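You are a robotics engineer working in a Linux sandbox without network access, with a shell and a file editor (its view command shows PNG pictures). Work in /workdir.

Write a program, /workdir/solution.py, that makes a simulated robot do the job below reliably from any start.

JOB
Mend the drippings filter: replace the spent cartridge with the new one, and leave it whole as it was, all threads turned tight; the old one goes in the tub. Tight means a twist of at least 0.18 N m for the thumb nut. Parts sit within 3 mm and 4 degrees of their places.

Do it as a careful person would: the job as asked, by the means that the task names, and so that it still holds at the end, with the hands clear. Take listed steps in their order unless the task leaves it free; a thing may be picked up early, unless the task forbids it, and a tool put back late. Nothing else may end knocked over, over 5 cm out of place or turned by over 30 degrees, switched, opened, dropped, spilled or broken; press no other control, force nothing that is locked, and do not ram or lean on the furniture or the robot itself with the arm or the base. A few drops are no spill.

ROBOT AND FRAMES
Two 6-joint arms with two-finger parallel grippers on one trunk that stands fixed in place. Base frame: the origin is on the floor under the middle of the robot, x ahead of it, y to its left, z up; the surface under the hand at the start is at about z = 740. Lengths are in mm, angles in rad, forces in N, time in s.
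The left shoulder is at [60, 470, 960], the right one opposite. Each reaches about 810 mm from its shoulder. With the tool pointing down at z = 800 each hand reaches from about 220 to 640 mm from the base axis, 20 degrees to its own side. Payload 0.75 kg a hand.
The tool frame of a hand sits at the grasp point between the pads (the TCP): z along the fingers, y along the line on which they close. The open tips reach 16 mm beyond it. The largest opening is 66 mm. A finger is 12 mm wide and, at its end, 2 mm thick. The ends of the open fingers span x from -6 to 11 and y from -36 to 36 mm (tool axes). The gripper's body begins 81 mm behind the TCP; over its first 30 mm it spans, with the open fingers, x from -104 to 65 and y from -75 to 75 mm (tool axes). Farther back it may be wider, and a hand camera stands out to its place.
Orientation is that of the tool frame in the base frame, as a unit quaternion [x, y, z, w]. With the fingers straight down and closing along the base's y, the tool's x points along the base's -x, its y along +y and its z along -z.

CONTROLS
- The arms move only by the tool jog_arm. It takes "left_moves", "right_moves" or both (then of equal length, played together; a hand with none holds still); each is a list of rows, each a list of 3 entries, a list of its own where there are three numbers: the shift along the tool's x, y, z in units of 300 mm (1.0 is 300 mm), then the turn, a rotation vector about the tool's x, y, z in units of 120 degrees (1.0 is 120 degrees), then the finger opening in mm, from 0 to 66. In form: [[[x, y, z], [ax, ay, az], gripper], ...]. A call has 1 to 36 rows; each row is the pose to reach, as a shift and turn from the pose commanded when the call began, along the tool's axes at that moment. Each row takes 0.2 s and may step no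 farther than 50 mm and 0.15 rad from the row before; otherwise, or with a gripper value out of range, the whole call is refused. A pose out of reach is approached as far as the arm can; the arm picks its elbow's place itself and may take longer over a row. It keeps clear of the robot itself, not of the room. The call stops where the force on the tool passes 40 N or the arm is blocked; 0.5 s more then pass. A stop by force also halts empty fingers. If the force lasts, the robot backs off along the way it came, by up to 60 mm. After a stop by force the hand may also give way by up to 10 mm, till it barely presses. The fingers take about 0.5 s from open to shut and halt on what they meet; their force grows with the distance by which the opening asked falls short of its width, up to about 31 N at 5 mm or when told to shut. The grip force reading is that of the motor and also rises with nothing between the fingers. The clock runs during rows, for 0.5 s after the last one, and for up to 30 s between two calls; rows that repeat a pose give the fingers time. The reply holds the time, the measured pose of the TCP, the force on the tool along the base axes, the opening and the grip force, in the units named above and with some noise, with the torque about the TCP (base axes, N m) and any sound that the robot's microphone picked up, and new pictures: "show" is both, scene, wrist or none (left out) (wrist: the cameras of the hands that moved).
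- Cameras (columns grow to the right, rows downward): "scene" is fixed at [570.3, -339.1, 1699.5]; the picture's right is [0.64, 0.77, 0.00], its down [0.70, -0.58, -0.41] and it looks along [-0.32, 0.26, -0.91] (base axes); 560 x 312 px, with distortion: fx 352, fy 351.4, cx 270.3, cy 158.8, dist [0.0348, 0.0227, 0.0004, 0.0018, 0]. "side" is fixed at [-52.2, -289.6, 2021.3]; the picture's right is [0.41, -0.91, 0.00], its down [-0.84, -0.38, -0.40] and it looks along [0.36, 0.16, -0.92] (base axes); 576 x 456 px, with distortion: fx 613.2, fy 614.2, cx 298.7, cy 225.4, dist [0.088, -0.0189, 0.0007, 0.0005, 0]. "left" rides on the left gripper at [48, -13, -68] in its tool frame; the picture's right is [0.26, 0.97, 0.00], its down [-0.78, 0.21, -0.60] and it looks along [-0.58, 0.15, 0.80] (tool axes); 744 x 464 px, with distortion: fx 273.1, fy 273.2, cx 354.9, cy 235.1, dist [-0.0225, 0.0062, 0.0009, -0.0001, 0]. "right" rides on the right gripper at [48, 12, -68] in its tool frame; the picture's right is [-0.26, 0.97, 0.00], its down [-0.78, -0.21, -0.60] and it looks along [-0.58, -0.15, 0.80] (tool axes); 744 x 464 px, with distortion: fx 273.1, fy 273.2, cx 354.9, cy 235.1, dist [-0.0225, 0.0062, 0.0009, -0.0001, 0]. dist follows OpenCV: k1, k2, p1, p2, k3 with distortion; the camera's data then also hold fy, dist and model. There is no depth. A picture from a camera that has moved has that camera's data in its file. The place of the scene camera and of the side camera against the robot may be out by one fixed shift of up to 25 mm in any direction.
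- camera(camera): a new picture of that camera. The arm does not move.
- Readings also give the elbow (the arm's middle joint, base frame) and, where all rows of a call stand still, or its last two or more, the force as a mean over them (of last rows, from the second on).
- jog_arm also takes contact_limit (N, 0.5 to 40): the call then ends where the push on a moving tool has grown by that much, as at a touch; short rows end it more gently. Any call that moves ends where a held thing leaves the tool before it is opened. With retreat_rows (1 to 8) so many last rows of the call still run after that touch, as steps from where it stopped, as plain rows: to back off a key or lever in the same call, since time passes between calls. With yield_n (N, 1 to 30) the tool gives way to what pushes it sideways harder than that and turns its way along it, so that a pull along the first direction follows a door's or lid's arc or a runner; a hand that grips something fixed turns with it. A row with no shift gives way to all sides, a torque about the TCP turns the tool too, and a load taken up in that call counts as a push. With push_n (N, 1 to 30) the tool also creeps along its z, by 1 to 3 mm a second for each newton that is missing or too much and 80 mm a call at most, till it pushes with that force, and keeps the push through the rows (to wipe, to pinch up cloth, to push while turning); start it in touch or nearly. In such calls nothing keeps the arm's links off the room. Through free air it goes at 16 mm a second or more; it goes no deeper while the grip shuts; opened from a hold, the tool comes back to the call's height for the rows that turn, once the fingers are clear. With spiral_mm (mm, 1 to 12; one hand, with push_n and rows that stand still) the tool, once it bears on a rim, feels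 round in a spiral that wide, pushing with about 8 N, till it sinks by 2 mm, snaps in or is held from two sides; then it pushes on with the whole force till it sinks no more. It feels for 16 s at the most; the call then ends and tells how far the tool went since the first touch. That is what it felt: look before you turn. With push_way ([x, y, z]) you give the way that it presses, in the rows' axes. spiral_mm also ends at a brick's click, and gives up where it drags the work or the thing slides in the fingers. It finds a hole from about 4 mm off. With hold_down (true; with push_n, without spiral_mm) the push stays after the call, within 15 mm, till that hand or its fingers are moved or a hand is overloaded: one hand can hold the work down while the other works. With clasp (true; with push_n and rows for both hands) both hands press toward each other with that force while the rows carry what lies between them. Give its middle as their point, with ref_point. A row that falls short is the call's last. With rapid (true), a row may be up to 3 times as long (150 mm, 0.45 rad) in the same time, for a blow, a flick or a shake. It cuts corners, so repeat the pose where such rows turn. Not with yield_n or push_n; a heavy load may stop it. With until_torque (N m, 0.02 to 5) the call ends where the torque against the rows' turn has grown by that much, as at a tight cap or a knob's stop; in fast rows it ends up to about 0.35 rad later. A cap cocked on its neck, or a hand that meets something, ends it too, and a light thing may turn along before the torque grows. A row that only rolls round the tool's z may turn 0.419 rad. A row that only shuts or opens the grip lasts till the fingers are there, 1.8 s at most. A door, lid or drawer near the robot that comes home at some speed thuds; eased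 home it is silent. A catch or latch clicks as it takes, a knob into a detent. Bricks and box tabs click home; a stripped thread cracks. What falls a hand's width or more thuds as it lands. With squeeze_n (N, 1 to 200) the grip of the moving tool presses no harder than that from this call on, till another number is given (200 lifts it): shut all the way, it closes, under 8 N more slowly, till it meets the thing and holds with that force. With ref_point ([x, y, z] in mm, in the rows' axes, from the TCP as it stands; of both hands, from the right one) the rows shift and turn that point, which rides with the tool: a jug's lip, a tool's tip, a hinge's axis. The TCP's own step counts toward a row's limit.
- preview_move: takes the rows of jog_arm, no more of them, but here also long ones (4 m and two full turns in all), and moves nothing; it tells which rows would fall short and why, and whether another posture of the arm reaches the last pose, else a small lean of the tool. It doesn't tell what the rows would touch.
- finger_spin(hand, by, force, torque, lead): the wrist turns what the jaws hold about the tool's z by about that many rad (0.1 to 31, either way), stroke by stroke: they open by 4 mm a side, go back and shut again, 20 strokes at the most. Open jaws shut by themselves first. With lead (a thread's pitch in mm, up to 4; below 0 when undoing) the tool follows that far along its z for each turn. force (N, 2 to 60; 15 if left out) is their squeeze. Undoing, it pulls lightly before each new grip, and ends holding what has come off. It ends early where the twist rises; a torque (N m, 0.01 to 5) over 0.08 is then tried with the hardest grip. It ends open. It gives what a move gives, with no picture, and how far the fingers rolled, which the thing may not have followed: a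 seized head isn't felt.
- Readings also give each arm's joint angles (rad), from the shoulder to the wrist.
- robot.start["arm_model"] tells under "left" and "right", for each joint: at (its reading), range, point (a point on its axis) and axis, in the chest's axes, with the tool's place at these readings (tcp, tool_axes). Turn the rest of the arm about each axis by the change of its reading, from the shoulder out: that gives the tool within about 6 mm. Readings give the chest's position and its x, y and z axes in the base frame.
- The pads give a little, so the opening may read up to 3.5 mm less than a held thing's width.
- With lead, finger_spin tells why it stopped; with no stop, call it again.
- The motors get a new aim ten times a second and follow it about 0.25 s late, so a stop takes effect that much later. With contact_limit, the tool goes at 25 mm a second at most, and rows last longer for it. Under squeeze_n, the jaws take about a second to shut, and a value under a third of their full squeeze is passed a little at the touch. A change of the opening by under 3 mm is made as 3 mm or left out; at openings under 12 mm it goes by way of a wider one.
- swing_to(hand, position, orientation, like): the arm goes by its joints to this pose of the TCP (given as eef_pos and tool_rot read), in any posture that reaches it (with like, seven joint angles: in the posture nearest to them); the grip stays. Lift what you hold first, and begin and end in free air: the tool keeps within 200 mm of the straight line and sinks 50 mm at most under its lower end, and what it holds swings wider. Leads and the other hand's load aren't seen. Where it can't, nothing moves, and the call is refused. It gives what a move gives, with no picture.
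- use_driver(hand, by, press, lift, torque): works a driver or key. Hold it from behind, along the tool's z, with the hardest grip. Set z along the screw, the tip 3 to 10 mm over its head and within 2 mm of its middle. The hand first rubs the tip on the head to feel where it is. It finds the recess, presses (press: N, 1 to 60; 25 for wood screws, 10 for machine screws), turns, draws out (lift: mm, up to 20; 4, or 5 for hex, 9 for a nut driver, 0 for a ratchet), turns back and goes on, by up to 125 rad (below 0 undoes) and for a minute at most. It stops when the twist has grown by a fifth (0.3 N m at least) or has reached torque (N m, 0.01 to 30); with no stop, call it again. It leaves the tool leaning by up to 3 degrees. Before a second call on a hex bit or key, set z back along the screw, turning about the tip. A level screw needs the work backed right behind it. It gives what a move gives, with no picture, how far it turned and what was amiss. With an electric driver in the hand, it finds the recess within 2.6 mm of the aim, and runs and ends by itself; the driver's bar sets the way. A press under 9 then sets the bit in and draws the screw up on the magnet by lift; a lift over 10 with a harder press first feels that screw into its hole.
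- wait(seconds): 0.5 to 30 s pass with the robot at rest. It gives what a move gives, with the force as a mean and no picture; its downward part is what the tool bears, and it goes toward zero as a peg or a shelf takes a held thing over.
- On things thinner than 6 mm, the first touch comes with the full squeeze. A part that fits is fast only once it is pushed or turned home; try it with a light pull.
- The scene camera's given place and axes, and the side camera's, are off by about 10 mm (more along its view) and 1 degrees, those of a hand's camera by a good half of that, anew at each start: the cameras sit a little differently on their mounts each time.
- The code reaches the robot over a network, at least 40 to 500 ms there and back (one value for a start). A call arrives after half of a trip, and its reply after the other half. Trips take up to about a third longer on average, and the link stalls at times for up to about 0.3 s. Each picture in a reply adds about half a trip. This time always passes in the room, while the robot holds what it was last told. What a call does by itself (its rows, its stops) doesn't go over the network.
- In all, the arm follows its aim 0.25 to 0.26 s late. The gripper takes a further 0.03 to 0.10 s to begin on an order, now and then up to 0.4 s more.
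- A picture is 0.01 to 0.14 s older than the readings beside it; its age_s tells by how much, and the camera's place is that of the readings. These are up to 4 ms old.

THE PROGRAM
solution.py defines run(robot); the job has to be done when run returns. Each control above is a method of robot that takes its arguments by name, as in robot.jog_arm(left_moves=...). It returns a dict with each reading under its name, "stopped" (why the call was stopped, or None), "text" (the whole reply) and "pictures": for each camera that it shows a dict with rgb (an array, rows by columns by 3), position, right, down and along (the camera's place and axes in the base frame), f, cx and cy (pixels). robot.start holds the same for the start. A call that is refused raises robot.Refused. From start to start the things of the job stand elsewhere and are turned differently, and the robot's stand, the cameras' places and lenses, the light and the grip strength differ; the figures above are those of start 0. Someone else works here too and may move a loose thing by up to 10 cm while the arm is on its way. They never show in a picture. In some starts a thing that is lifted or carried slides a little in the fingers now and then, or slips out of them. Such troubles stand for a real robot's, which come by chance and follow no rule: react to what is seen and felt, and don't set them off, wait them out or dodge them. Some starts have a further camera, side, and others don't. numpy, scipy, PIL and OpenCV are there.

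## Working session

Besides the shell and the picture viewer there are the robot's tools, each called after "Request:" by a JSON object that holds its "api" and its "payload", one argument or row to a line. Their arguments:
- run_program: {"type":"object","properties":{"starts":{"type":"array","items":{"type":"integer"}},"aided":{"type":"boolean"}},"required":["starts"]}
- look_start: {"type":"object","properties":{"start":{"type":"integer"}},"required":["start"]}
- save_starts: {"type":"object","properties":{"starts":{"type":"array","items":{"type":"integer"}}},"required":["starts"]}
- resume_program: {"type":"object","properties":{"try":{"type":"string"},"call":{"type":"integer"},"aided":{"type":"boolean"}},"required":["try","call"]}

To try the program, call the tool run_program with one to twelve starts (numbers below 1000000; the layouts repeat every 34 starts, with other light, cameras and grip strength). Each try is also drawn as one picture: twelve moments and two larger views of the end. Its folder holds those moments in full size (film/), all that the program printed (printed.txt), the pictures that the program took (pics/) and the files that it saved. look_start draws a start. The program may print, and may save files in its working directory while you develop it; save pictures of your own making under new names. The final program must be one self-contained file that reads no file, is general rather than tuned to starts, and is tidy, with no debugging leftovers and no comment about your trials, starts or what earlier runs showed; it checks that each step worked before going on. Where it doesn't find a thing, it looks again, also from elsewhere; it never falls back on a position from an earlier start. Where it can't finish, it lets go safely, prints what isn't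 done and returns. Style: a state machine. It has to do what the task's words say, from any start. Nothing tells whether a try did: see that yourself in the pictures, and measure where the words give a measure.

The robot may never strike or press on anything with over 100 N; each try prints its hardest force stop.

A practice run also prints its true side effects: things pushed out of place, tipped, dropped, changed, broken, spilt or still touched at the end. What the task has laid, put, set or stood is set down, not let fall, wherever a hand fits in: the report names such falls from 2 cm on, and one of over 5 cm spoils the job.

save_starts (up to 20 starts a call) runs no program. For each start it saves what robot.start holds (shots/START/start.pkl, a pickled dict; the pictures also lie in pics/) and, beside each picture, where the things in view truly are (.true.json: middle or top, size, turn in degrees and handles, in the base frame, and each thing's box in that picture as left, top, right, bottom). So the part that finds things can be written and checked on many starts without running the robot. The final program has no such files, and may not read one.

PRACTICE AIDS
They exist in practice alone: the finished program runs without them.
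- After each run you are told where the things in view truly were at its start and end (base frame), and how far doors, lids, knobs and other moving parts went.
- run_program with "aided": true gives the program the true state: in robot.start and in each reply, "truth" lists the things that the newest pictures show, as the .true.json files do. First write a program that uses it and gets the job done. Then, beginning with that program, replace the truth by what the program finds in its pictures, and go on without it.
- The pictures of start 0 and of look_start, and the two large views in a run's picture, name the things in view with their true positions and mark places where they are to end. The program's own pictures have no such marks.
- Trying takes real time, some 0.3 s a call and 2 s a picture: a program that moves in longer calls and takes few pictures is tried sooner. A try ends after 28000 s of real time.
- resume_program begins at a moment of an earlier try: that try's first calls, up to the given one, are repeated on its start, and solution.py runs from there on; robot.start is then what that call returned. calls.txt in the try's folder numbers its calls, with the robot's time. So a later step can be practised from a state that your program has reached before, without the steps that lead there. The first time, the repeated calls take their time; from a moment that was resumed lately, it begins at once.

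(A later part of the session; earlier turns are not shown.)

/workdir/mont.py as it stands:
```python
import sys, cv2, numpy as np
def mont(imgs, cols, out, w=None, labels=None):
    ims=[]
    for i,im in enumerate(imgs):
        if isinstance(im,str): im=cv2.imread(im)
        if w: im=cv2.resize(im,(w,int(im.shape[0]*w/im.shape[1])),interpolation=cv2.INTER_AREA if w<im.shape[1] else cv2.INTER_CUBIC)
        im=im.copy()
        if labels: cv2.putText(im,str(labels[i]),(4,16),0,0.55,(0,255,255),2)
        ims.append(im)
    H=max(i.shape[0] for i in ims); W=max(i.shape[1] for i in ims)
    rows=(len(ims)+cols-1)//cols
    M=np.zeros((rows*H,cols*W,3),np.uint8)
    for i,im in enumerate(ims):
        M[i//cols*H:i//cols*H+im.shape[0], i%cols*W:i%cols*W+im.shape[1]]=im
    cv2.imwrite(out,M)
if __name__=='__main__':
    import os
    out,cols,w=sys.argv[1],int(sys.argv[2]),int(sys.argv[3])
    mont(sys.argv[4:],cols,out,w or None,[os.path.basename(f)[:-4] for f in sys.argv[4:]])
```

View /workdir/tmp/a.png

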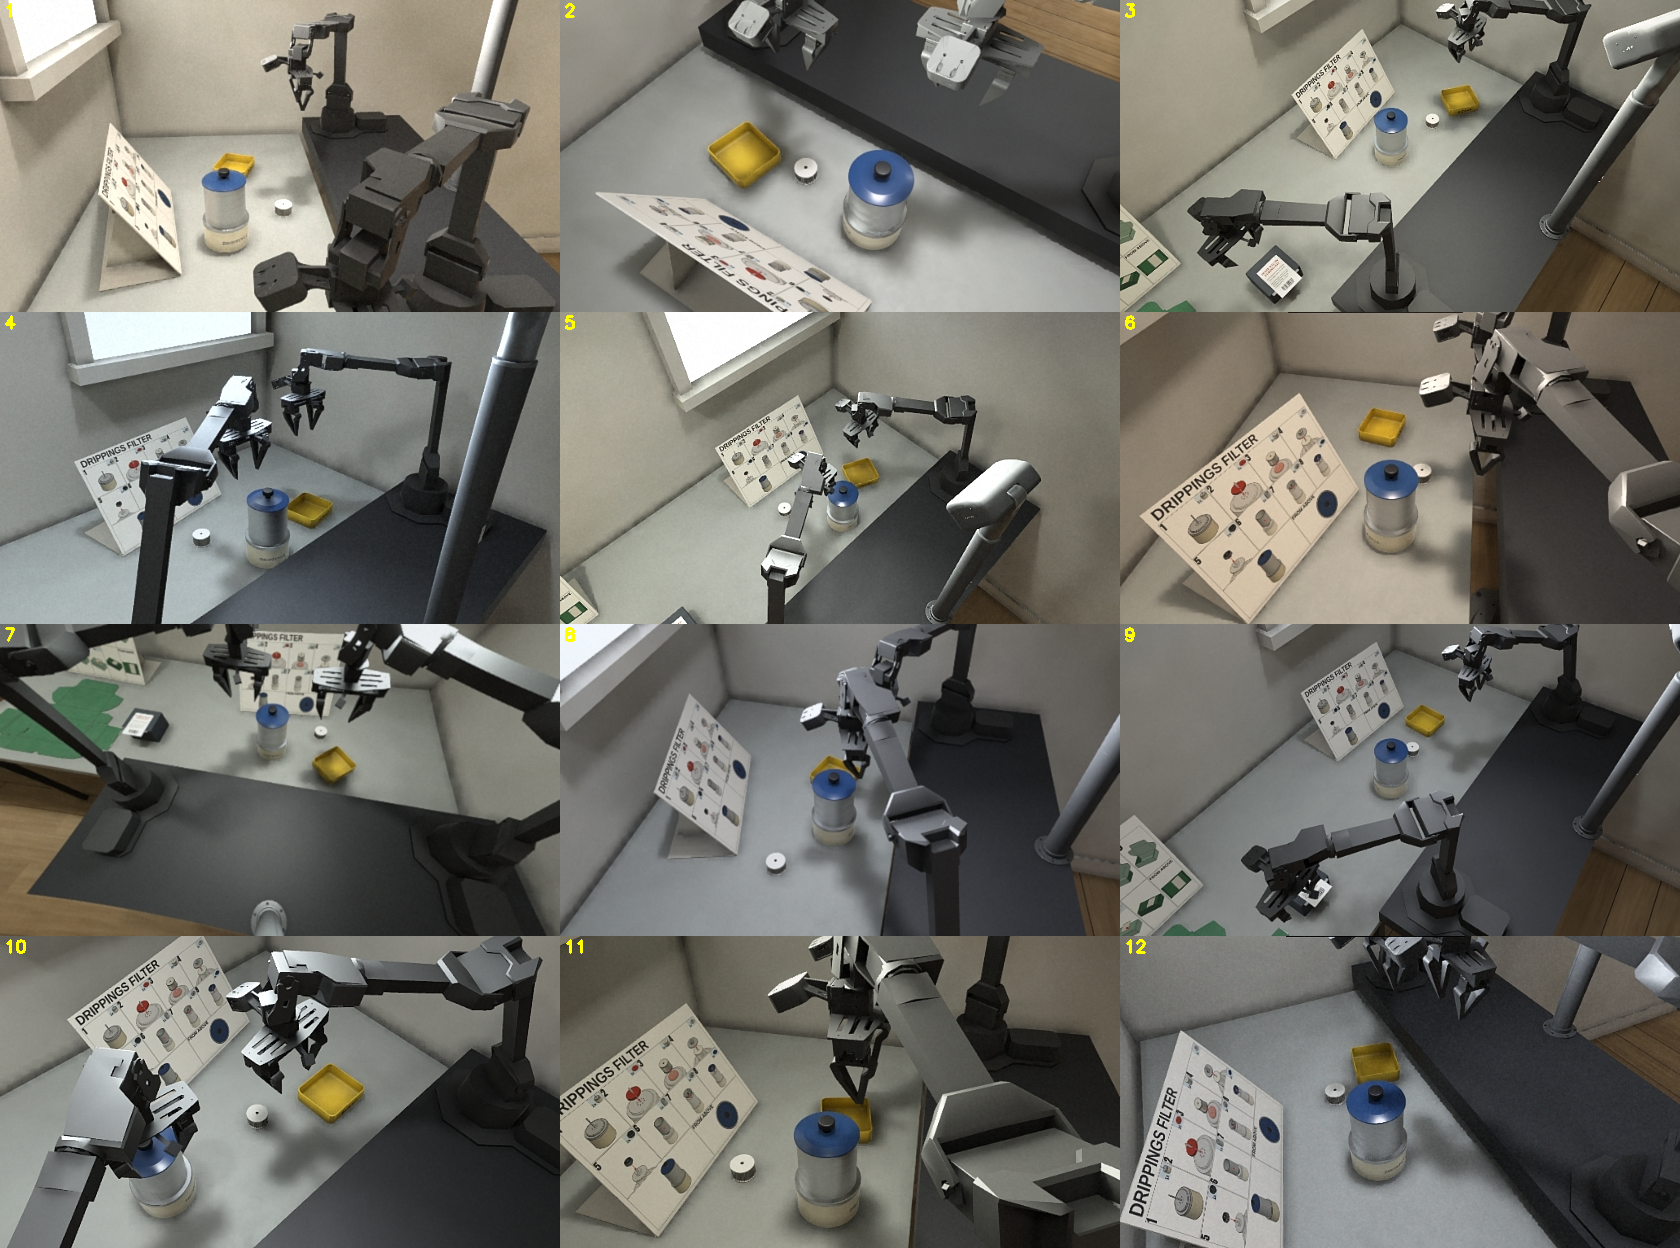

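```bash
cd /workdir; cat > base.py <<'E'
import numpy as np, cv2, pickle, time
from scipy.spatial.transform import Rotation as Rot

DOWN = np.array([[-1., 0, 0], [0, 1, 0], [0, 0, -1]])
def rz(a): return Rot.from_euler('z', a, degrees=True).as_matrix()
def ry(a): return Rot.from_euler('y', a, degrees=True).as_matrix()
def rx(a): return Rot.from_euler('x', a, degrees=True).as_matrix()

class Rig:
    def __init__(s, robot):
        s.robot = robot; s.r = robot.start; s.n = 0; s.log = []
        s.cmd = {h: s.pose(h) for h in ('left', 'right')}
        s.grip = {h: min(66., s.r[h + '_finger_gap']) for h in ('left', 'right')}
    def pose(s, h):
        return np.array(s.r[h + '_eef_pos'], float), Rot.from_quat(s.r[h + '_tool_rot']).as_matrix()
    def note(s, r, tag=''):
        s.r = {**s.r, **r}; s.n += 1
        s.log.append((tag, r))
        return r
    def move(s, h, p=None, R=None, grip=None, step=40., astep=0.13, hold=0, **kw):
        p0, R0 = s.cmd[h]
        p = p0 if p is None else np.array(p, float); R = R0 if R is None else R
        if grip is not None: s.grip[h] = grip
        rv = Rot.from_matrix(R0.T @ R).as_rotvec(); d = R0.T @ (p - p0)
        n = max(1, int(np.ceil(max(np.linalg.norm(d) / step, np.linalg.norm(rv) / astep))))
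        if n + hold > 36:
            s.move(h, (p0 + p) / 2, R0 @ Rot.from_rotvec(rv / 2).as_matrix(), None, step, astep, 0)
            return s.move(h, p, R, None, step, astep, hold, **kw)
        rows = [[list(map(float, d * k / n / 300)), list(map(float, rv * k / n / np.radians(120))), float(s.grip[h])] for k in list(range(1, n + 1)) + [n] * hold]
        r = s.note(s.robot.jog_arm(**{h + '_moves': rows}, **kw))
        s.cmd[h] = (p, R)
        pm, Rm = s.pose(h)
        print(s.n, h, 't', r['time_s'], 'cmd', np.round(p, 1), 'err', np.round(pm - p, 1), 'rot', np.round(np.degrees(Rot.from_matrix(Rm @ R.T).as_rotvec()), 1), 'F', r[h + '_wrist_force'], 'T', r[h + '_ft_torque'], 'gap', r[h + '_finger_gap'], r[h + '_grasp_force'], 'q', r[h + '_joint angles'], r['stopped'] or '')
        return r
    def snap(s, cam):
        return s.note(s.robot.camera(camera=cam), cam)
    def dump(s):
        pickle.dump(s.log, open('log.pkl', 'wb'))
E
cat > ex.py <<'E'
def run(robot):
    g = Rig(robot)
    print([t for t in robot.start.get('truth', [])])
    g.move('left', [270, 330, 1073])
    # camera looks square at the leaflet
    for y in (-140, -40, 60, 150):
        for z, x in ((1010, 560), (950, 530)):
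            if y > 0 and z < 1000: continue
            r = g.move('right', [x, y, z], rz(8) @ ry(-15) @ DOWN, grip=66, show='wrist')
    print(r['text'])
    r = g.snap('scene'); r = g.snap('side')
    g.dump()
E
cat base.py ex.py > solution.py; cat shots/0/pics/*.true.json | grep -o '"name": "[a-z ]*"' | sort | uniq -c; grep -h -o '{"name": "[a-z ]*leaflet[^}]*}' shots/*/pics/*.true.json
```

```text
      4 "name": "drippings crock"
      4 "name": "filter lid"
      4 "name": "hopper sleeve"
      4 "name": "new cartridge"
      4 "name": "scrap"
      4 "name": "strainer basket"
      4 "name": "tub"
{"name": "drippings filter leaflet", "centre": [591.0, 65.0, 873.0], "size": [420.0, 193.0, 265.0], "yaw": -108.0, "tilt": 0, "foot_top_z": [740.0, 1005.0], "box": [138, 214, 412, 475]}
{"name": "drippings filter leaflet", "centre": [591.0, 65.0, 873.0], "size": [420.0, 193.0, 265.0], "yaw": -108.0, "tilt": 0, "foot_top_z": [740.0, 1005.0], "box": [380, 199, 748, 423]}
{"name": "drippings filter leaflet", "centre": [591.0, 65.0, 873.0], "size": [420.0, 193.0, 265.0], "yaw": -108.0, "tilt": 0, "foot_top_z": [740.0, 1005.0], "box": [167, 50, 275, 140]}
{"name": "drippings filter leaflet", "centre": [591.0, 65.0, 873.0], "size": [420.0, 193.0, 265.0], "yaw": -108.0, "tilt": 0, "foot_top_z": [740.0, 1005.0], "box": [-7, 162, 216, 468]}
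{"name": "drippings filter leaflet", "centre": [645.0, 38.0, 873.0], "size": [420.0, 193.0, 265.0], "yaw": -98.0, "tilt": 0, "foot_top_z": [740.0, 1005.0], "box": [44, 218, 364, 433]}
{"name": "drippings filter leaflet", "centre": [645.0, 38.0, 873.0], "size": [420.0, 193.0, 265.0], "yaw": -98.0, "tilt": 0, "foot_top_z": [740.0, 1005.0], "box": [364, 226, 631, 450]}
{"name": "drippings filter leaflet", "centre": [645.0, 38.0, 873.0], "size": [420.0, 193.0, 265.0], "yaw": -98.0, "tilt": 0, "foot_top_z": [740.0, 1005.0], "box": [291, 156, 457, 310]}
{"name": "drippings filter leaflet", "centre": [645.0, 38.0, 873.0], "size": [420.0, 193.0, 265.0], "yaw": -98.0, "tilt": 0, "foot_top_z": [740.0, 1005.0], "box": [153, 37, 360, 170]}
{"name": "drippings filter leaflet", "centre": [603.0, -66.0, 873.0], "size": [420.0, 193.0, 265.0], "yaw": -87.0, "tilt": 0, "foot_top_z": [740.0, 1005.0], "box": [-19, 169, 334, 392]}
{"name": "drippings filter leaflet", "centre": [603.0, -66.0, 873.0], "size": [420.0, 193.0, 265.0], "yaw": -87.0, "tilt": 0, "foot_top_z": [740.0, 1005.0], "box": [330, 145, 666, 409]}
{"name": "drippings filter leaflet", "centre": [603.0, -66.0, 873.0], "size": [420.0, 193.0, 265.0], "yaw": -87.0, "tilt": 0, "foot_top_z": [740.0, 1005.0], "box": [34, 191, 313, 321]}
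{"name": "drippings filter leaflet", "centre": [603.0, -66.0, 873.0], "size": [420.0, 193.0, 265.0], "yaw": -87.0, "tilt": 0, "foot_top_z": [740.0, 1005.0], "box": [-3, 177, 273, 431]}
{"name": "drippings filter leaflet", "centre": [650.0, -56.0, 873.0], "size": [420.0, 193.0, 265.0], "yaw": -99.0, "tilt": 0, "foot_top_z": [740.0, 1005.0], "box": [-40, 178, 317, 456]}
{"name": "drippings filter leaflet", "centre": [650.0, -56.0, 873.0], "size": [420.0, 193.0, 265.0], "yaw": -99.0, "tilt": 0, "foot_top_z": [740.0, 1005.0], "box": [312, 241, 635, 461]}
{"name": "drippings filter leaflet", "centre": [650.0, -56.0, 873.0], "size": [420.0, 193.0, 265.0], "yaw": -99.0, "tilt": 0, "foot_top_z": [740.0, 1005.0], "box": [288, 170, 474, 322]}
{"name": "drippings filter leaflet", "centre": [650.0, -56.0, 873.0], "size": [420.0, 193.0, 265.0], "yaw": -99.0, "tilt": 0, "foot_top_z": [740.0, 1005.0], "box": [34, 171, 239, 399]}
{"name": "drippings filter leaflet", "centre": [662.0, -83.0, 873.0], "size": [420.0, 193.0, 265.0], "yaw": -90.0, "tilt": 0, "foot_top_z": [740.0, 1005.0], "box": [-40, 235, 338, 457]}
{"name": "drippings filter leaflet", "centre": [662.0, -83.0, 873.0], "size": [420.0, 193.0, 265.0], "yaw": -90.0, "tilt": 0, "foot_top_z": [740.0, 1005.0], "box": [337, 204, 713, 432]}
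{"name": "drippings filter leaflet", "centre": [662.0, -83.0, 873.0], "size": [420.0, 193.0, 265.0], "yaw": -90.0, "tilt": 0, "foot_top_z": [740.0, 1005.0], "box": [295, -1, 476, 203]}
{"name": "drippings filter leaflet", "centre": [662.0, -83.0, 873.0], "size": [420.0, 193.0, 265.0], "yaw": -90.0, "tilt": 0, "foot_top_z": [740.0, 1005.0], "box": [-3, 179, 284, 403]}
```

```bash
cd /workdir; cat > geo.py <<'E'
import numpy as np, cv2, json, pickle
def K(c): return np.array([[c['f'],0,c['cx']],[0,c.get('fy',c['f']),c['cy']],[0,0,1.]])
def Rc(c): return np.array([c['right'],c['down'],c['along']],float)
def ray(c,uv):
    uv=np.array(uv,float).reshape(-1,1,2)
    n=cv2.undistortPoints(uv,K(c),np.array(c['dist'],float)).reshape(-1,2)
    d=np.c_[n,np.ones(len(n))]@Rc(c)
    return d/np.linalg.norm(d,axis=1,keepdims=True)
def onz(c,uv,z):
    d=ray(c,uv); p=np.array(c['position'],float)
    return p+d*((z-p[2])/d[:,2:3])
def proj(c,P):
    P=np.array(P,float).reshape(-1,3)
    q=(P-np.array(c['position'],float))@Rc(c).T
    return cv2.projectPoints(q,np.zeros(3),np.zeros(3),K(c),np.array(c['dist'],float))[0].reshape(-1,2)
E
python3 -c "
from geo import *
P=pickle.load(open('shots/0/start.pkl','rb'))['pictures']
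print(onz(P['right'],[372,284],740),onz(P['left'],[363,241],740))
print(onz(P['left'],[372,445],1005),onz(P['side'],[[200,41],[403,66]],1005))
print(onz(P['right'],[393,180],774),onz(P['left'],[147,137],774),onz(P['scene'],[293,213],774))
"
```

```text
[[ 635.66099508 -181.80460237  740.        ]] [[520.02878401 187.89310329 740.        ]]
[[ 685.20745121  239.17243038 1005.        ]] [[ 642.02307791  246.02668306 1005.        ]
 [ 754.97022894 -156.3619471  1005.        ]]
[[396.5970441  -98.03364469 774.        ]] [[ 398.48539044 -144.86428028  774.        ]] [[ 410.07302381 -126.53049984  774.        ]]
```

```bash
cd /workdir; cat > ex.py <<'E'
def run(robot):
    g = Rig(robot)
    print([t for t in robot.start.get('truth', [])])
    g.move('left', [270, 400, 1073])
    u = np.array([0.278, -0.96, 0]); n = np.array([0.96, 0.278, 0])
    R = rz(16) @ ry(-40) @ DOWN
    g.move('right', [450, -130, 1100], R)
    for t, z, d in ((130, 1010, 10), (40, 1010, 10), (-50, 1010, 10), (-130, 1010, 10), (-130, 985, 35), (-50, 985, 35), (40, 985, 35), (130, 985, 35), (130, 930, 20)):
        p = np.array([578, 0, z]) + t * u + (d + 10) * n
        r = g.move('right', p, R, grip=66, show='wrist')
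    print(r['text'])
    r = g.snap('scene'); r = g.snap('side')
    g.dump()
E
cat base.py ex.py > solution.py
```

```text
(no output)
```

Request:
{"api": "run_program", "payload": {
  "starts": [0],
  "aided": true
}}

```text
start 0: the program ran to its end; ended at 17 s after 13 calls; force stops 0; side effects: none; picture: runs/003_start0/film.png
truly, at the start (base frame, mm): drippings crock middle [397.0, 43.0, 816.0], turned -112.0 degrees; new cartridge middle [396.0, -121.0, 757.0], turned -10.0 degrees; hopper sleeve middle [397.0, 43.0, 875.0], turned -112.0 degrees; strainer basket middle [397.0, 43.0, 918.0], turned -112.0 degrees; filter lid middle [397.0, 43.0, 945.0], turned -112.0 degrees; scrap top [355.0, -305.0, 744.0], turned -113.0 degrees; tub middle [355.0, -305.0, 760.0], turned -113.0 degrees
truly, at the end (base frame, mm): drippings crock middle [397.0, 43.0, 816.0], turned -112.0 degrees; new cartridge middle [396.0, -121.0, 757.0], turned -10.0 degrees; hopper sleeve middle [397.0, 43.0, 875.0], turned -112.0 degrees; strainer basket middle [397.0, 43.0, 918.0], turned -112.0 degrees; filter lid middle [397.0, 43.0, 945.0], turned -112.0 degrees; scrap top [355.0, -305.0, 744.0], turned -113.0 degrees; drippings filter leaflet middle [659.0, 24.0, 873.0], turned -75.0 degrees; tub middle [355.0, -305.0, 760.0], turned -113.0 degrees; kit label middle [347.0, 650.0, 815.0], turned -90.0 degrees; label feeder middle [373.0, 650.0, 777.0], turned -90.0 degrees
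 -119.2 1010. ] err [-1.8 -2.8  2.4] rot [ 0.5  0.4 -0.3] F [-17.8, -12.4, -4.8] T [0.1, -0.2, 0.06] gap 65.9 0.1 q [0.607, 0.75, 0.0, 0.731, -0.241, 1.007, 0.396] 
4 right t 7.6 cmd [ 608.3  -32.8 1010. ] err [  6.1 -30.    3.6] rot [ 0.7  0.2 -0.1] F [-7.9, -8.2, -2.5] T [0.21, -0.13, 0.0] gap 65.9 0.0 q [0.709, 0.984, 0.0, 0.281, -0.279, 1.236, 0.44] 
5 right t 8.7 cmd [ 583.3   53.6 1010. ] err [  30.  -114.5    1.6] rot [ 0.5  0.3 -0. ] F [-6.5, -7.6, -0.8] T [0.24, -0.1, 0.1] gap 65.9 0.0 q [0.714, 0.99, 0.0, 0.276, -0.283, 1.239, 0.442] 
6 right t 9.7 cmd [ 561.1  130.4 1010. ] err [  50.7 -188.7    2. ] rot [ 0.5  0.2 -0. ] F [-5.7, -6.5, -0.6] T [0.24, -0.19, 0.14] gap 65.9 0.1 q [0.719, 0.991, 0.0, 0.274, -0.286, 1.239, 0.447] 
7 right t 10.7 cmd [585.1 137.3 985. ] err [  26.8 -195.2   25. ] rot [ 0.4  0.3 -0.1] F [0.1, -0.8, 3.8] T [-0.14, 0.3, -0.07] gap 65.9 0.0 q [0.719, 1.014, 0.0, 0.234, -0.284, 1.26, 0.44] 
8 right t 12.1 cmd [607.3  60.5 985. ] err [  30.3 -191.3   -2.2] rot [-0.6  1.7 -0.3] F [19.4, 14.4, 1.4] T [-0.15, 0.14, -0.03] gap 65.9 0.1 q [0.588, 0.77, 0.0, 0.782, -0.236, 0.962, 0.386] 
9 right t 13.5 cmd [632.3 -25.9 985. ] err [  28.7 -193.9   -2.8] rot [-0.3  2.3 -0.2] F [19.8, 10.0, 2.5] T [-0.22, 0.3, -0.04] gap 65.9 0.0 q [0.421, 0.658, 0.0, 0.981, -0.112, 0.852, 0.192] 
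10 right t 15.0 cmd [ 657.3 -112.3  985. ] err [  28. -193.   -5.] rot [ 0.2  2.3 -0.2] F [21.2, 5.4, 2.2] T [-0.1, 0.18, -0.01] gap 65.9 0.0 q [0.248, 0.634, 0.0, 1.033, 0.038, 0.817, -0.04] 
11 right t 16.2 cmd [ 642.9 -116.5  930. ] err [  27.6 -193.4   -3.7] rot [ 0.2  2.5 -0.1] F [18.4, 4.8, -1.7] T [-0.13, 0.21, 0.05] gap 65.9 0.1 q [0.246, 0.614, 0.0, 1.246, 0.052, 0.625, -0.056] 
time_s: 16.2
left_eef_pos: [272.4, 400.1, 1070.9]
left_tool_rot: [-0.001, 1.0, 0.0, -0.008]
left_wrist_force: [4.6, -1.6, -0.8]
left_ft_torque: [0.0, -0.12, 0.02]
left_finger_gap: 65.9
left_grasp_force: 0.0
left_joint angles: [0.312, -0.436, 0.0, 1.963, 0.005, 1.632, 0.312]
left_elbow: [-9.0, 492.1, 1257.1]
right_eef_pos: [670.5, -309.9, 926.3]
right_tool_rot: [-0.128, 0.938, 0.052, 0.319]
right_wrist_force: [18.4, 4.8, -1.7]
right_ft_torque: [-0.13, 0.21, 0.05]
right_finger_gap: 65.9
right_grasp_force: 0.1
right_joint angles: [0.246, 0.614, 0.0, 1.246, 0.052, 0.625, -0.056]
right_elbow: [274.9, -415.9, 1171.0]
right joints allow a turn about the tool's z of: [3.142, -2.967]
chest position: [0.1, 0.0, 960.1]
chest axes: [[1.0, 0.0, 0.0], [0.0, 1.0, 0.0], [0.0, 0.0, 1.0]]
```

```bash
cd /workdir; ls runs/003_start0 runs/003_start0/pics runs/003_start0/film; cat runs/003_start0/calls.txt | cut -c1-200; cat runs/003_start0/printed.txt | head -8 | cut -c1-600; python3 mont.py tmp/a.png 2 0 runs/003_start0/pics/00[3-8]_right.png
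```

```text
runs/003_start0:
calls.txt
film
film.png
log.pkl
pics
printed.txt
solution.py

runs/003_start0/film:
00_0s.png
01_0s.png
02_6s.png
03_6s.png
04_6s.png
05_12s.png
06_12s.png
07_17s.png
08_17s.png
09_17s.png
10_17s.png
11_17s.png

runs/003_start0/pics:
000_left.json
000_left.png
000_right.json
000_right.png
000_scene.json
000_scene.png
000_side.json
000_side.png
003_right.json
003_right.png
005_right.json
005_right.png
006_right.json
006_right.png
007_right.json
007_right.png
008_right.json
008_right.png
009_right.json
009_right.png
011_right.json
011_right.png
012_right.json
012_right.png
013_right.json
013_right.png
014_scene.json
014_scene.png
015_side.json
015_side.png
1 2.3 s jog_arm
2 4.2 s jog_arm
3 6.2 s jog_arm
4 7.6 s jog_arm
5 8.7 s jog_arm
6 9.7 s jog_arm
7 10.7 s jog_arm
8 12.1 s jog_arm
9 13.5 s jog_arm
10 15.0 s jog_arm
11 16.2 s jog_arm
12 16.5 s camera
13 16.9 s camera
[{'name': 'drippings crock', 'centre': [397.0, 43.0, 816.0], 'size': [127.0, 127.0, 152.0], 'yaw': -112.0, 'tilt': 0, 'foot_top_z': [740.0, 892.0]}, {'name': 'new cartridge', 'centre': [396.0, -121.0, 757.0], 'size': [53.0, 51.0, 34.0], 'yaw': -10.0, 'tilt': 0, 'foot_top_z': [740.0, 774.0]}, {'name': 'hopper sleeve', 'centre': [397.0, 43.0, 875.0], 'size': [109.0, 109.0, 110.0], 'yaw': -112.0, 'tilt': 0, 'foot_top_z': [820.0, 930.0]}, {'name': 'strainer basket', 'centre': [397.0, 43.0, 918.0], 'size': [117.0, 117.0, 28.0], 'yaw': -112.0, 'tilt': 0, 'foot_top_z': [904.0, 933.0]}, {'name': 'filt
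1 left t 2.3 cmd [ 270.  400. 1073.] err [ 4.4 -1.9 -1.8] rot [-0.5  0.3 -0.1] F [9.0, -3.5, 4.3] T [-0.05, -0.35, 0.0] gap 65.9 0.0 q [0.319, -0.431, 0.0, 1.957, 0.003, 1.628, 0.318] 
2 right t 4.2 cmd [ 450. -130. 1100.] err [ 1.8  1.3 -9.5] rot [-0.4  1.3 -0.6] F [7.7, 9.3, 5.4] T [-0.07, 0.28, -0.05] gap 65.9 0.1 q [0.848, 0.175, 0.0, 1.389, -0.408, 1.028, 0.689] 
3 right t 6.2 cmd [ 633.3 -119.2 1010. ] err [-1.8 -2.8  2.4] rot [ 0.5  0.4 -0.3] F [-17.8, -12.4, -4.8] T [0.1, -0.2, 0.06] gap 65.9 0.1 q [0.607, 0.75, 0.0, 0.731, -0.241, 1.007, 0.396] 
4 right t 7.6 cmd [ 608.3  -32.8 1010. ] err [  6.1 -30.    3.6] rot [ 0.7  0.2 -0.1] F [-7.9, -8.2, -2.5] T [0.21, -0.13, 0.0] gap 65.9 0.0 q [0.709, 0.984, 0.0, 0.281, -0.279, 1.236, 0.44] 
5 right t 8.7 cmd [ 583.3   53.6 1010. ] err [  30.  -114.5    1.6] rot [ 0.5  0.3 -0. ] F [-6.5, -7.6, -0.8] T [0.24, -0.1, 0.1] gap 65.9 0.0 q [0.714, 0.99, 0.0, 0.276, -0.283, 1.239, 0.442] 
6 right t 9.7 cmd [ 561.1  130.4 1010. ] err [  50.7 -188.7    2. ] rot [ 0.5  0.2 -0. ] F [-5.7, -6.5, -0.6] T [0.24, -0.19, 0.14] gap 65.9 0.1 q [0.719, 0.991, 0.0, 0.274, -0.286, 1.239, 0.447] 
7 right t 10.7 cmd [585.1 137.3 985. ] err [  26.8 -195.2   25. ] rot [ 0.4  0.3 -0.1] F [0.1, -0.8, 3.8] T [-0.14, 0.3, -0.07] gap 65.9 0.0 q [0.719, 1.014, 0.0, 0.234, -0.284, 1.26, 0.44] 
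```

View /workdir/tmp/a.png

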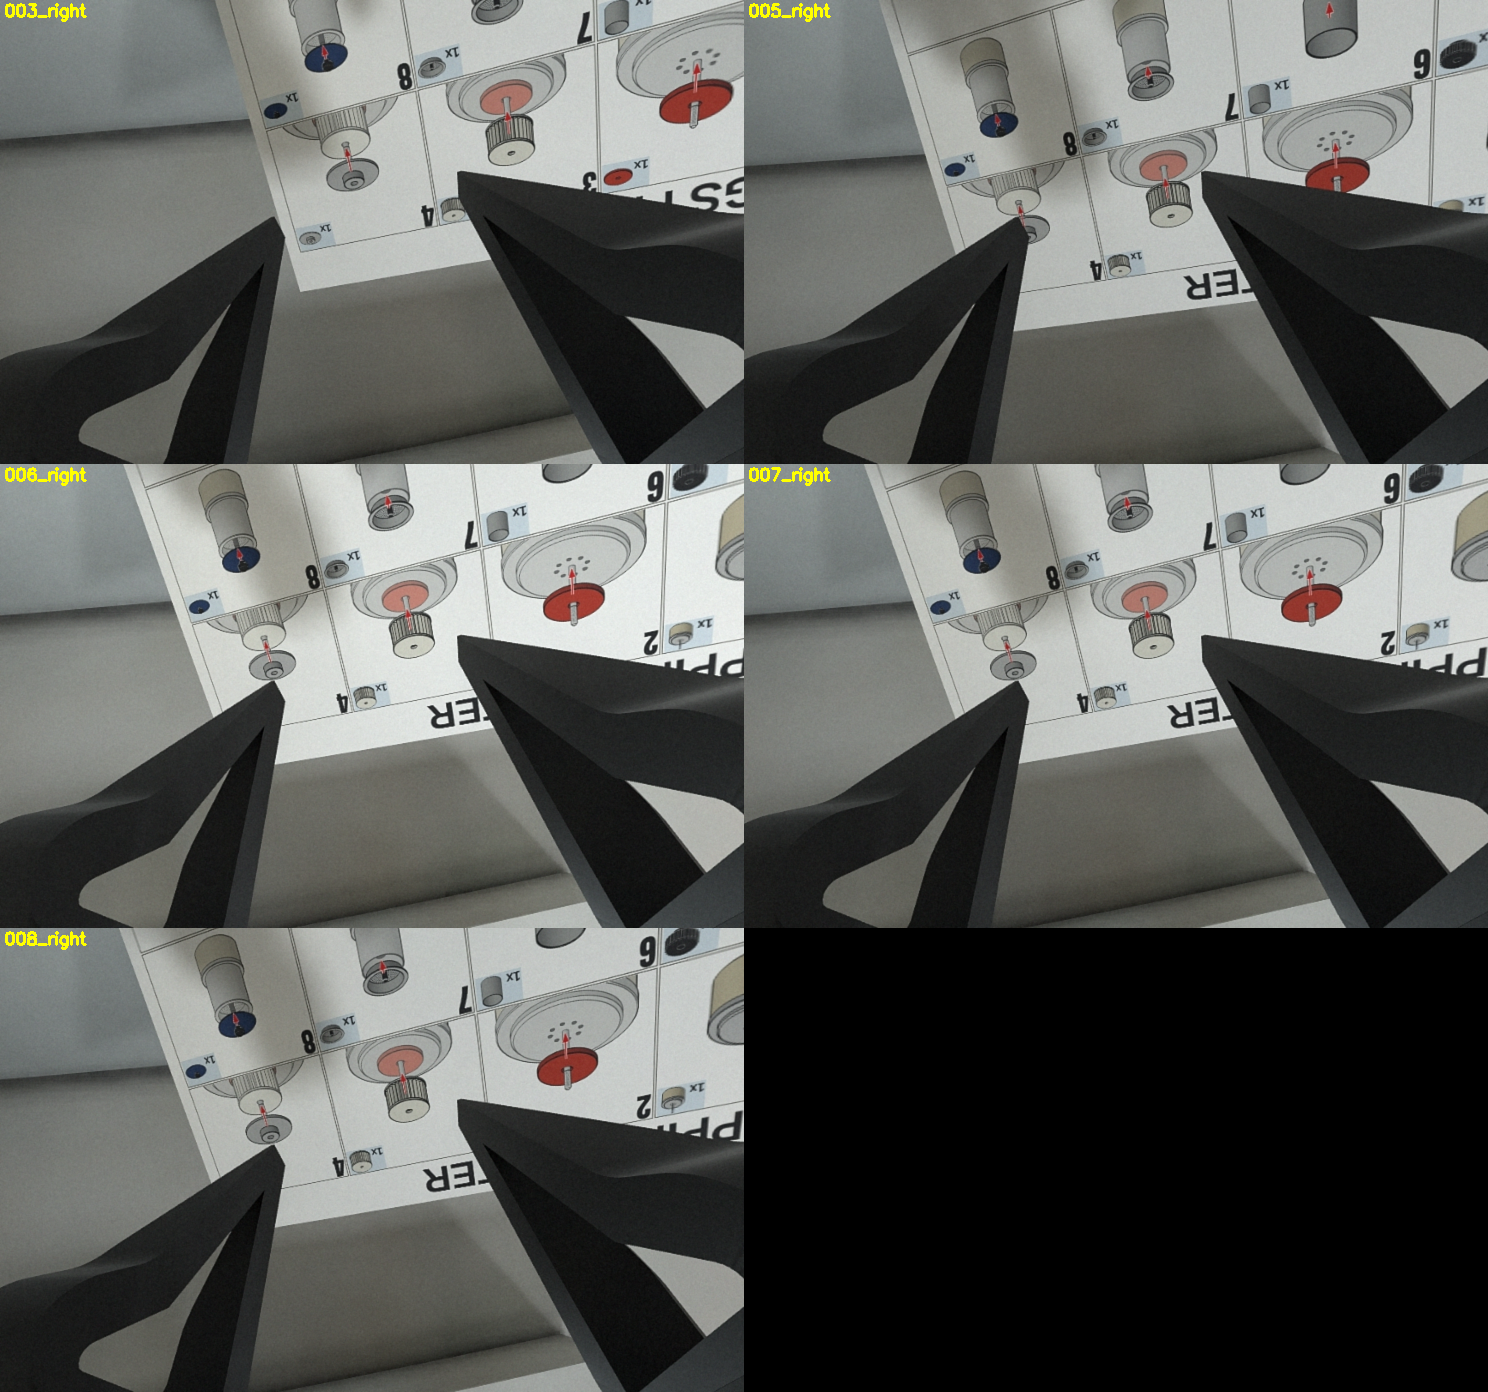

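```bash
cd /workdir; cat > ex.py <<'E'
def run(robot):
    g = Rig(robot)
    g.move('left', [270, 400, 1073])
    u = np.array([0.259, -0.966, 0]); n = np.array([0.966, 0.259, 0])
    b = np.array([659, 24, 0]) - 96 * n
    def P(t, z, off):
        return b + t * u + ((z - 740) * 0.51 - off) * n + [0, 0, z]
    R = rz(25) @ ry(-45) @ DOWN
    g.move('right', [450, -130, 1100], R)
    for t, z in ((130, 990), (130, 940), (130, 890), (130, 860), (70, 900), (70, 960)):
        r = g.move('right', P(t, z, 45), R, grip=66, show='wrist')
    g.move('right', [450, -160, 1100], R)
    g.move('right', [300, -300, 1100], DOWN)
    R = rz(0) @ ry(-45) @ DOWN
    g.move('left', [450, 200, 1100], R)
    for t, z in ((-150, 990), (-150, 940), (-150, 890), (-150, 990), (-60, 990), (-60, 950)):
        r = g.move('left', P(t, z, 45), R, grip=66, show='wrist')
    g.move('left', [480, 200, 1100], R)
    g.move('left', [300, 250, 1050], rz(-45) @ DOWN, show='wrist')
    g.move('left', [370, 70, 1020], rz(-45) @ DOWN, show='wrist')
    g.move('left', [300, 250, 1050], rz(-45) @ DOWN)
    g.move('left', [300, 200, 900], rz(-55) @ ry(-40) @ DOWN, show='wrist')
    g.move('left', [310, 170, 830], rz(-55) @ ry(-40) @ DOWN, show='wrist')
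    g.move('right', [396, -125, 830], rz(-45) @ DOWN, show='wrist')
    g.move('right', [396, -125, 790], rz(-45) @ DOWN, show='wrist')
    g.dump()
E
cat base.py ex.py > solution.py
```

```text
(no output)
```

Request:
{"api": "run_program", "payload": {
  "starts": [0],
  "aided": true
}}

```text
start 0: the program ran to its end; ended at 45 s after 25 calls; force stops 0; side effects: none; picture: runs/004_start0/film.png
truly, at the start (base frame, mm): drippings crock middle [397.0, 43.0, 816.0], turned -112.0 degrees; new cartridge middle [396.0, -121.0, 757.0], turned -10.0 degrees; hopper sleeve middle [397.0, 43.0, 875.0], turned -112.0 degrees; strainer basket middle [397.0, 43.0, 918.0], turned -112.0 degrees; filter lid middle [397.0, 43.0, 945.0], turned -112.0 degrees; scrap top [355.0, -305.0, 744.0], turned -113.0 degrees; tub middle [355.0, -305.0, 760.0], turned -113.0 degrees
truly, at the end (base frame, mm): drippings crock middle [397.0, 43.0, 816.0], turned -112.0 degrees; new cartridge middle [396.0, -121.0, 757.0], turned -10.0 degrees; hopper sleeve middle [397.0, 43.0, 875.0], turned -112.0 degrees; strainer basket middle [397.0, 43.0, 918.0], turned -112.0 degrees; filter lid middle [397.0, 43.0, 945.0], turned -112.0 degrees; scrap top [355.0, -305.0, 744.0], turned -113.0 degrees; tub middle [355.0, -305.0, 760.0], turned -113.0 degrees; drippings filter leaflet middle [659.0, 24.0, 873.0], turned -75.0 degrees
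] T [0.25, 0.18, 0.22] gap 65.9 0.1 q [0.649, 0.557, 0.0, 1.194, -0.611, 0.833, 0.942] 
13 left t 22.5 cmd [582.5 158.8 940. ] err [-0.1  0.1 -0.8] rot [-0.2  0.7  0.5] F [5.7, -4.6, 2.0] T [0.15, 0.18, 0.15] gap 65.9 0.0 q [0.682, 0.564, 0.0, 1.346, -0.73, 0.726, 1.126] 
14 left t 23.9 cmd [557.8 152.2 890. ] err [1.8 0.8 9.4] rot [-0.8 -0.   0.7] F [1.1, -2.1, 3.8] T [0.15, 0.09, 0.27] gap 65.9 0.0 q [0.723, 0.572, 0.0, 1.482, -0.888, 0.644, 1.351] 
15 left t 25.3 cmd [607.1 165.4 990. ] err [0.4 1.7 0.5] rot [-0.3  0.3 -0.1] F [-12.7, 9.2, -2.7] T [-0.11, -0.16, -0.17] gap 65.9 0.1 q [0.637, 0.565, 0.0, 1.169, -0.597, 0.829, 0.916] 
16 left t 26.9 cmd [630.4  78.5 990. ] err [-0.7  1.7 -1.8] rot [ 0.2  1.  -0.2] F [-5.7, 7.5, 0.9] T [-0.12, -0.09, -0.06] gap 65.9 0.1 q [0.737, 1.065, 0.0, 0.243, -0.513, 1.255, 0.745] 
17 left t 28.1 cmd [610.7  73.2 950. ] err [  0.7  -1.3 -23.1] rot [1.1 2.1 0.3] F [20.1, -19.9, -1.4] T [0.08, 0.2, 0.13] gap 65.9 0.0 q [0.768, 0.948, 0.0, 0.668, -0.599, 1.037, 0.948] 
18 left t 30.1 cmd [ 480.  200. 1100.] err [ 2.5 -4.8 -9.3] rot [ 0.3  1.  -0. ] F [9.5, -9.0, 2.5] T [-0.18, -0.24, -0.19] gap 65.9 0.0 q [0.771, 0.122, 0.0, 1.503, -0.614, 1.007, 0.967] 
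19 left t 32.7 cmd [ 300.  250. 1050.] err [ 5.4 -2.4 -5.1] rot [0.  0.1 0.4] F [8.3, -7.2, 2.6] T [-0.14, -0.28, 0.0] gap 65.9 0.0 q [0.735, -0.091, 0.0, 1.726, 0.002, 1.508, -0.045] 
20 left t 34.5 cmd [ 370.   70. 1020.] err [-0.3  2.2  4. ] rot [-0.3 -0.  -0. ] F [-11.1, 13.7, -5.3] T [-0.23, -0.05, 0.0] gap 65.9 0.0 q [0.908, 0.541, 0.0, 0.904, 0.003, 1.691, 0.122] 
21 left t 36.4 cmd [ 300.  250. 1050.] err [ 2.9 -2.5 -2.3] rot [ 0.3  0.6 -0. ] F [7.3, -8.2, 2.8] T [0.07, -0.06, 0.03] gap 65.9 0.1 q [0.74, -0.091, 0.0, 1.717, 0.003, 1.527, -0.047] 
22 left t 38.8 cmd [300. 200. 900.] err [ 2.8 -2.5  6.1] rot [-1.2 -0.6 -0.3] F [1.8, 1.9, 3.8] T [0.04, 0.23, -0.24] gap 65.9 0.0 q [0.771, -0.133, 0.0, 2.473, 0.958, 0.159, -1.1] 
23 left t 40.6 cmd [310. 170. 830.] err [0.2 1.  4.6] rot [-0.2 -0.1 -0. ] F [-4.3, 6.8, 4.8] T [0.36, 0.09, 0.04] gap 65.9 0.2 q [0.833, 0.169, 0.0, 2.44, 2.681, 0.185, -2.786] 
24 right t 43.3 cmd [ 396. -125.  830.] err [-1.4 -2.8  3.8] rot [0.  0.4 0.1] F [-7.8, -7.9, 1.4] T [-0.25, 0.22, 0.06] gap 65.9 0.1 q [0.794, 0.586, 0.0, 1.484, 0.007, 1.075, 1.574] 
25 right t 44.3 cmd [ 396. -125.  790.] err [2.3 1.6 6.2] rot [ 0.6 -0.3 -0. ] F [1.7, 0.8, 3.0] T [-0.23, 0.19, 0.03] gap 65.9 0.1 q [0.796, 0.661, 0.0, 1.489, 0.007, 0.981, 1.576]
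```

```bash
cd /workdir; ls runs/004_start0/pics/*.png; python3 -c "
from mont import *
import glob
f=sorted(glob.glob('runs/004_start0/pics/*.png'))[4:]
ims=[cv2.imread(x)[::-1,::-1] for x in f]
L=[x[-13:-4] for x in f]
mont(ims[:6],2,'tmp/a.png',None,L[:6]); mont(ims[6:12],2,'tmp/b.png',None,L[6:12]); mont(ims[12:],2,'tmp/c.png',None,L[12:])
"
```

```text
runs/004_start0/pics/000_left.png
runs/004_start0/pics/000_right.png
runs/004_start0/pics/000_scene.png
runs/004_start0/pics/000_side.png
runs/004_start0/pics/003_right.png
runs/004_start0/pics/005_right.png
runs/004_start0/pics/006_right.png
runs/004_start0/pics/007_right.png
runs/004_start0/pics/008_right.png
runs/004_start0/pics/009_right.png
runs/004_start0/pics/015_left.png
runs/004_start0/pics/016_left.png
runs/004_start0/pics/017_left.png
runs/004_start0/pics/018_left.png
runs/004_start0/pics/020_left.png
runs/004_start0/pics/021_left.png
runs/004_start0/pics/023_left.png
runs/004_start0/pics/025_left.png
runs/004_start0/pics/027_left.png
runs/004_start0/pics/029_left.png
runs/004_start0/pics/030_right.png
runs/004_start0/pics/031_right.png
```

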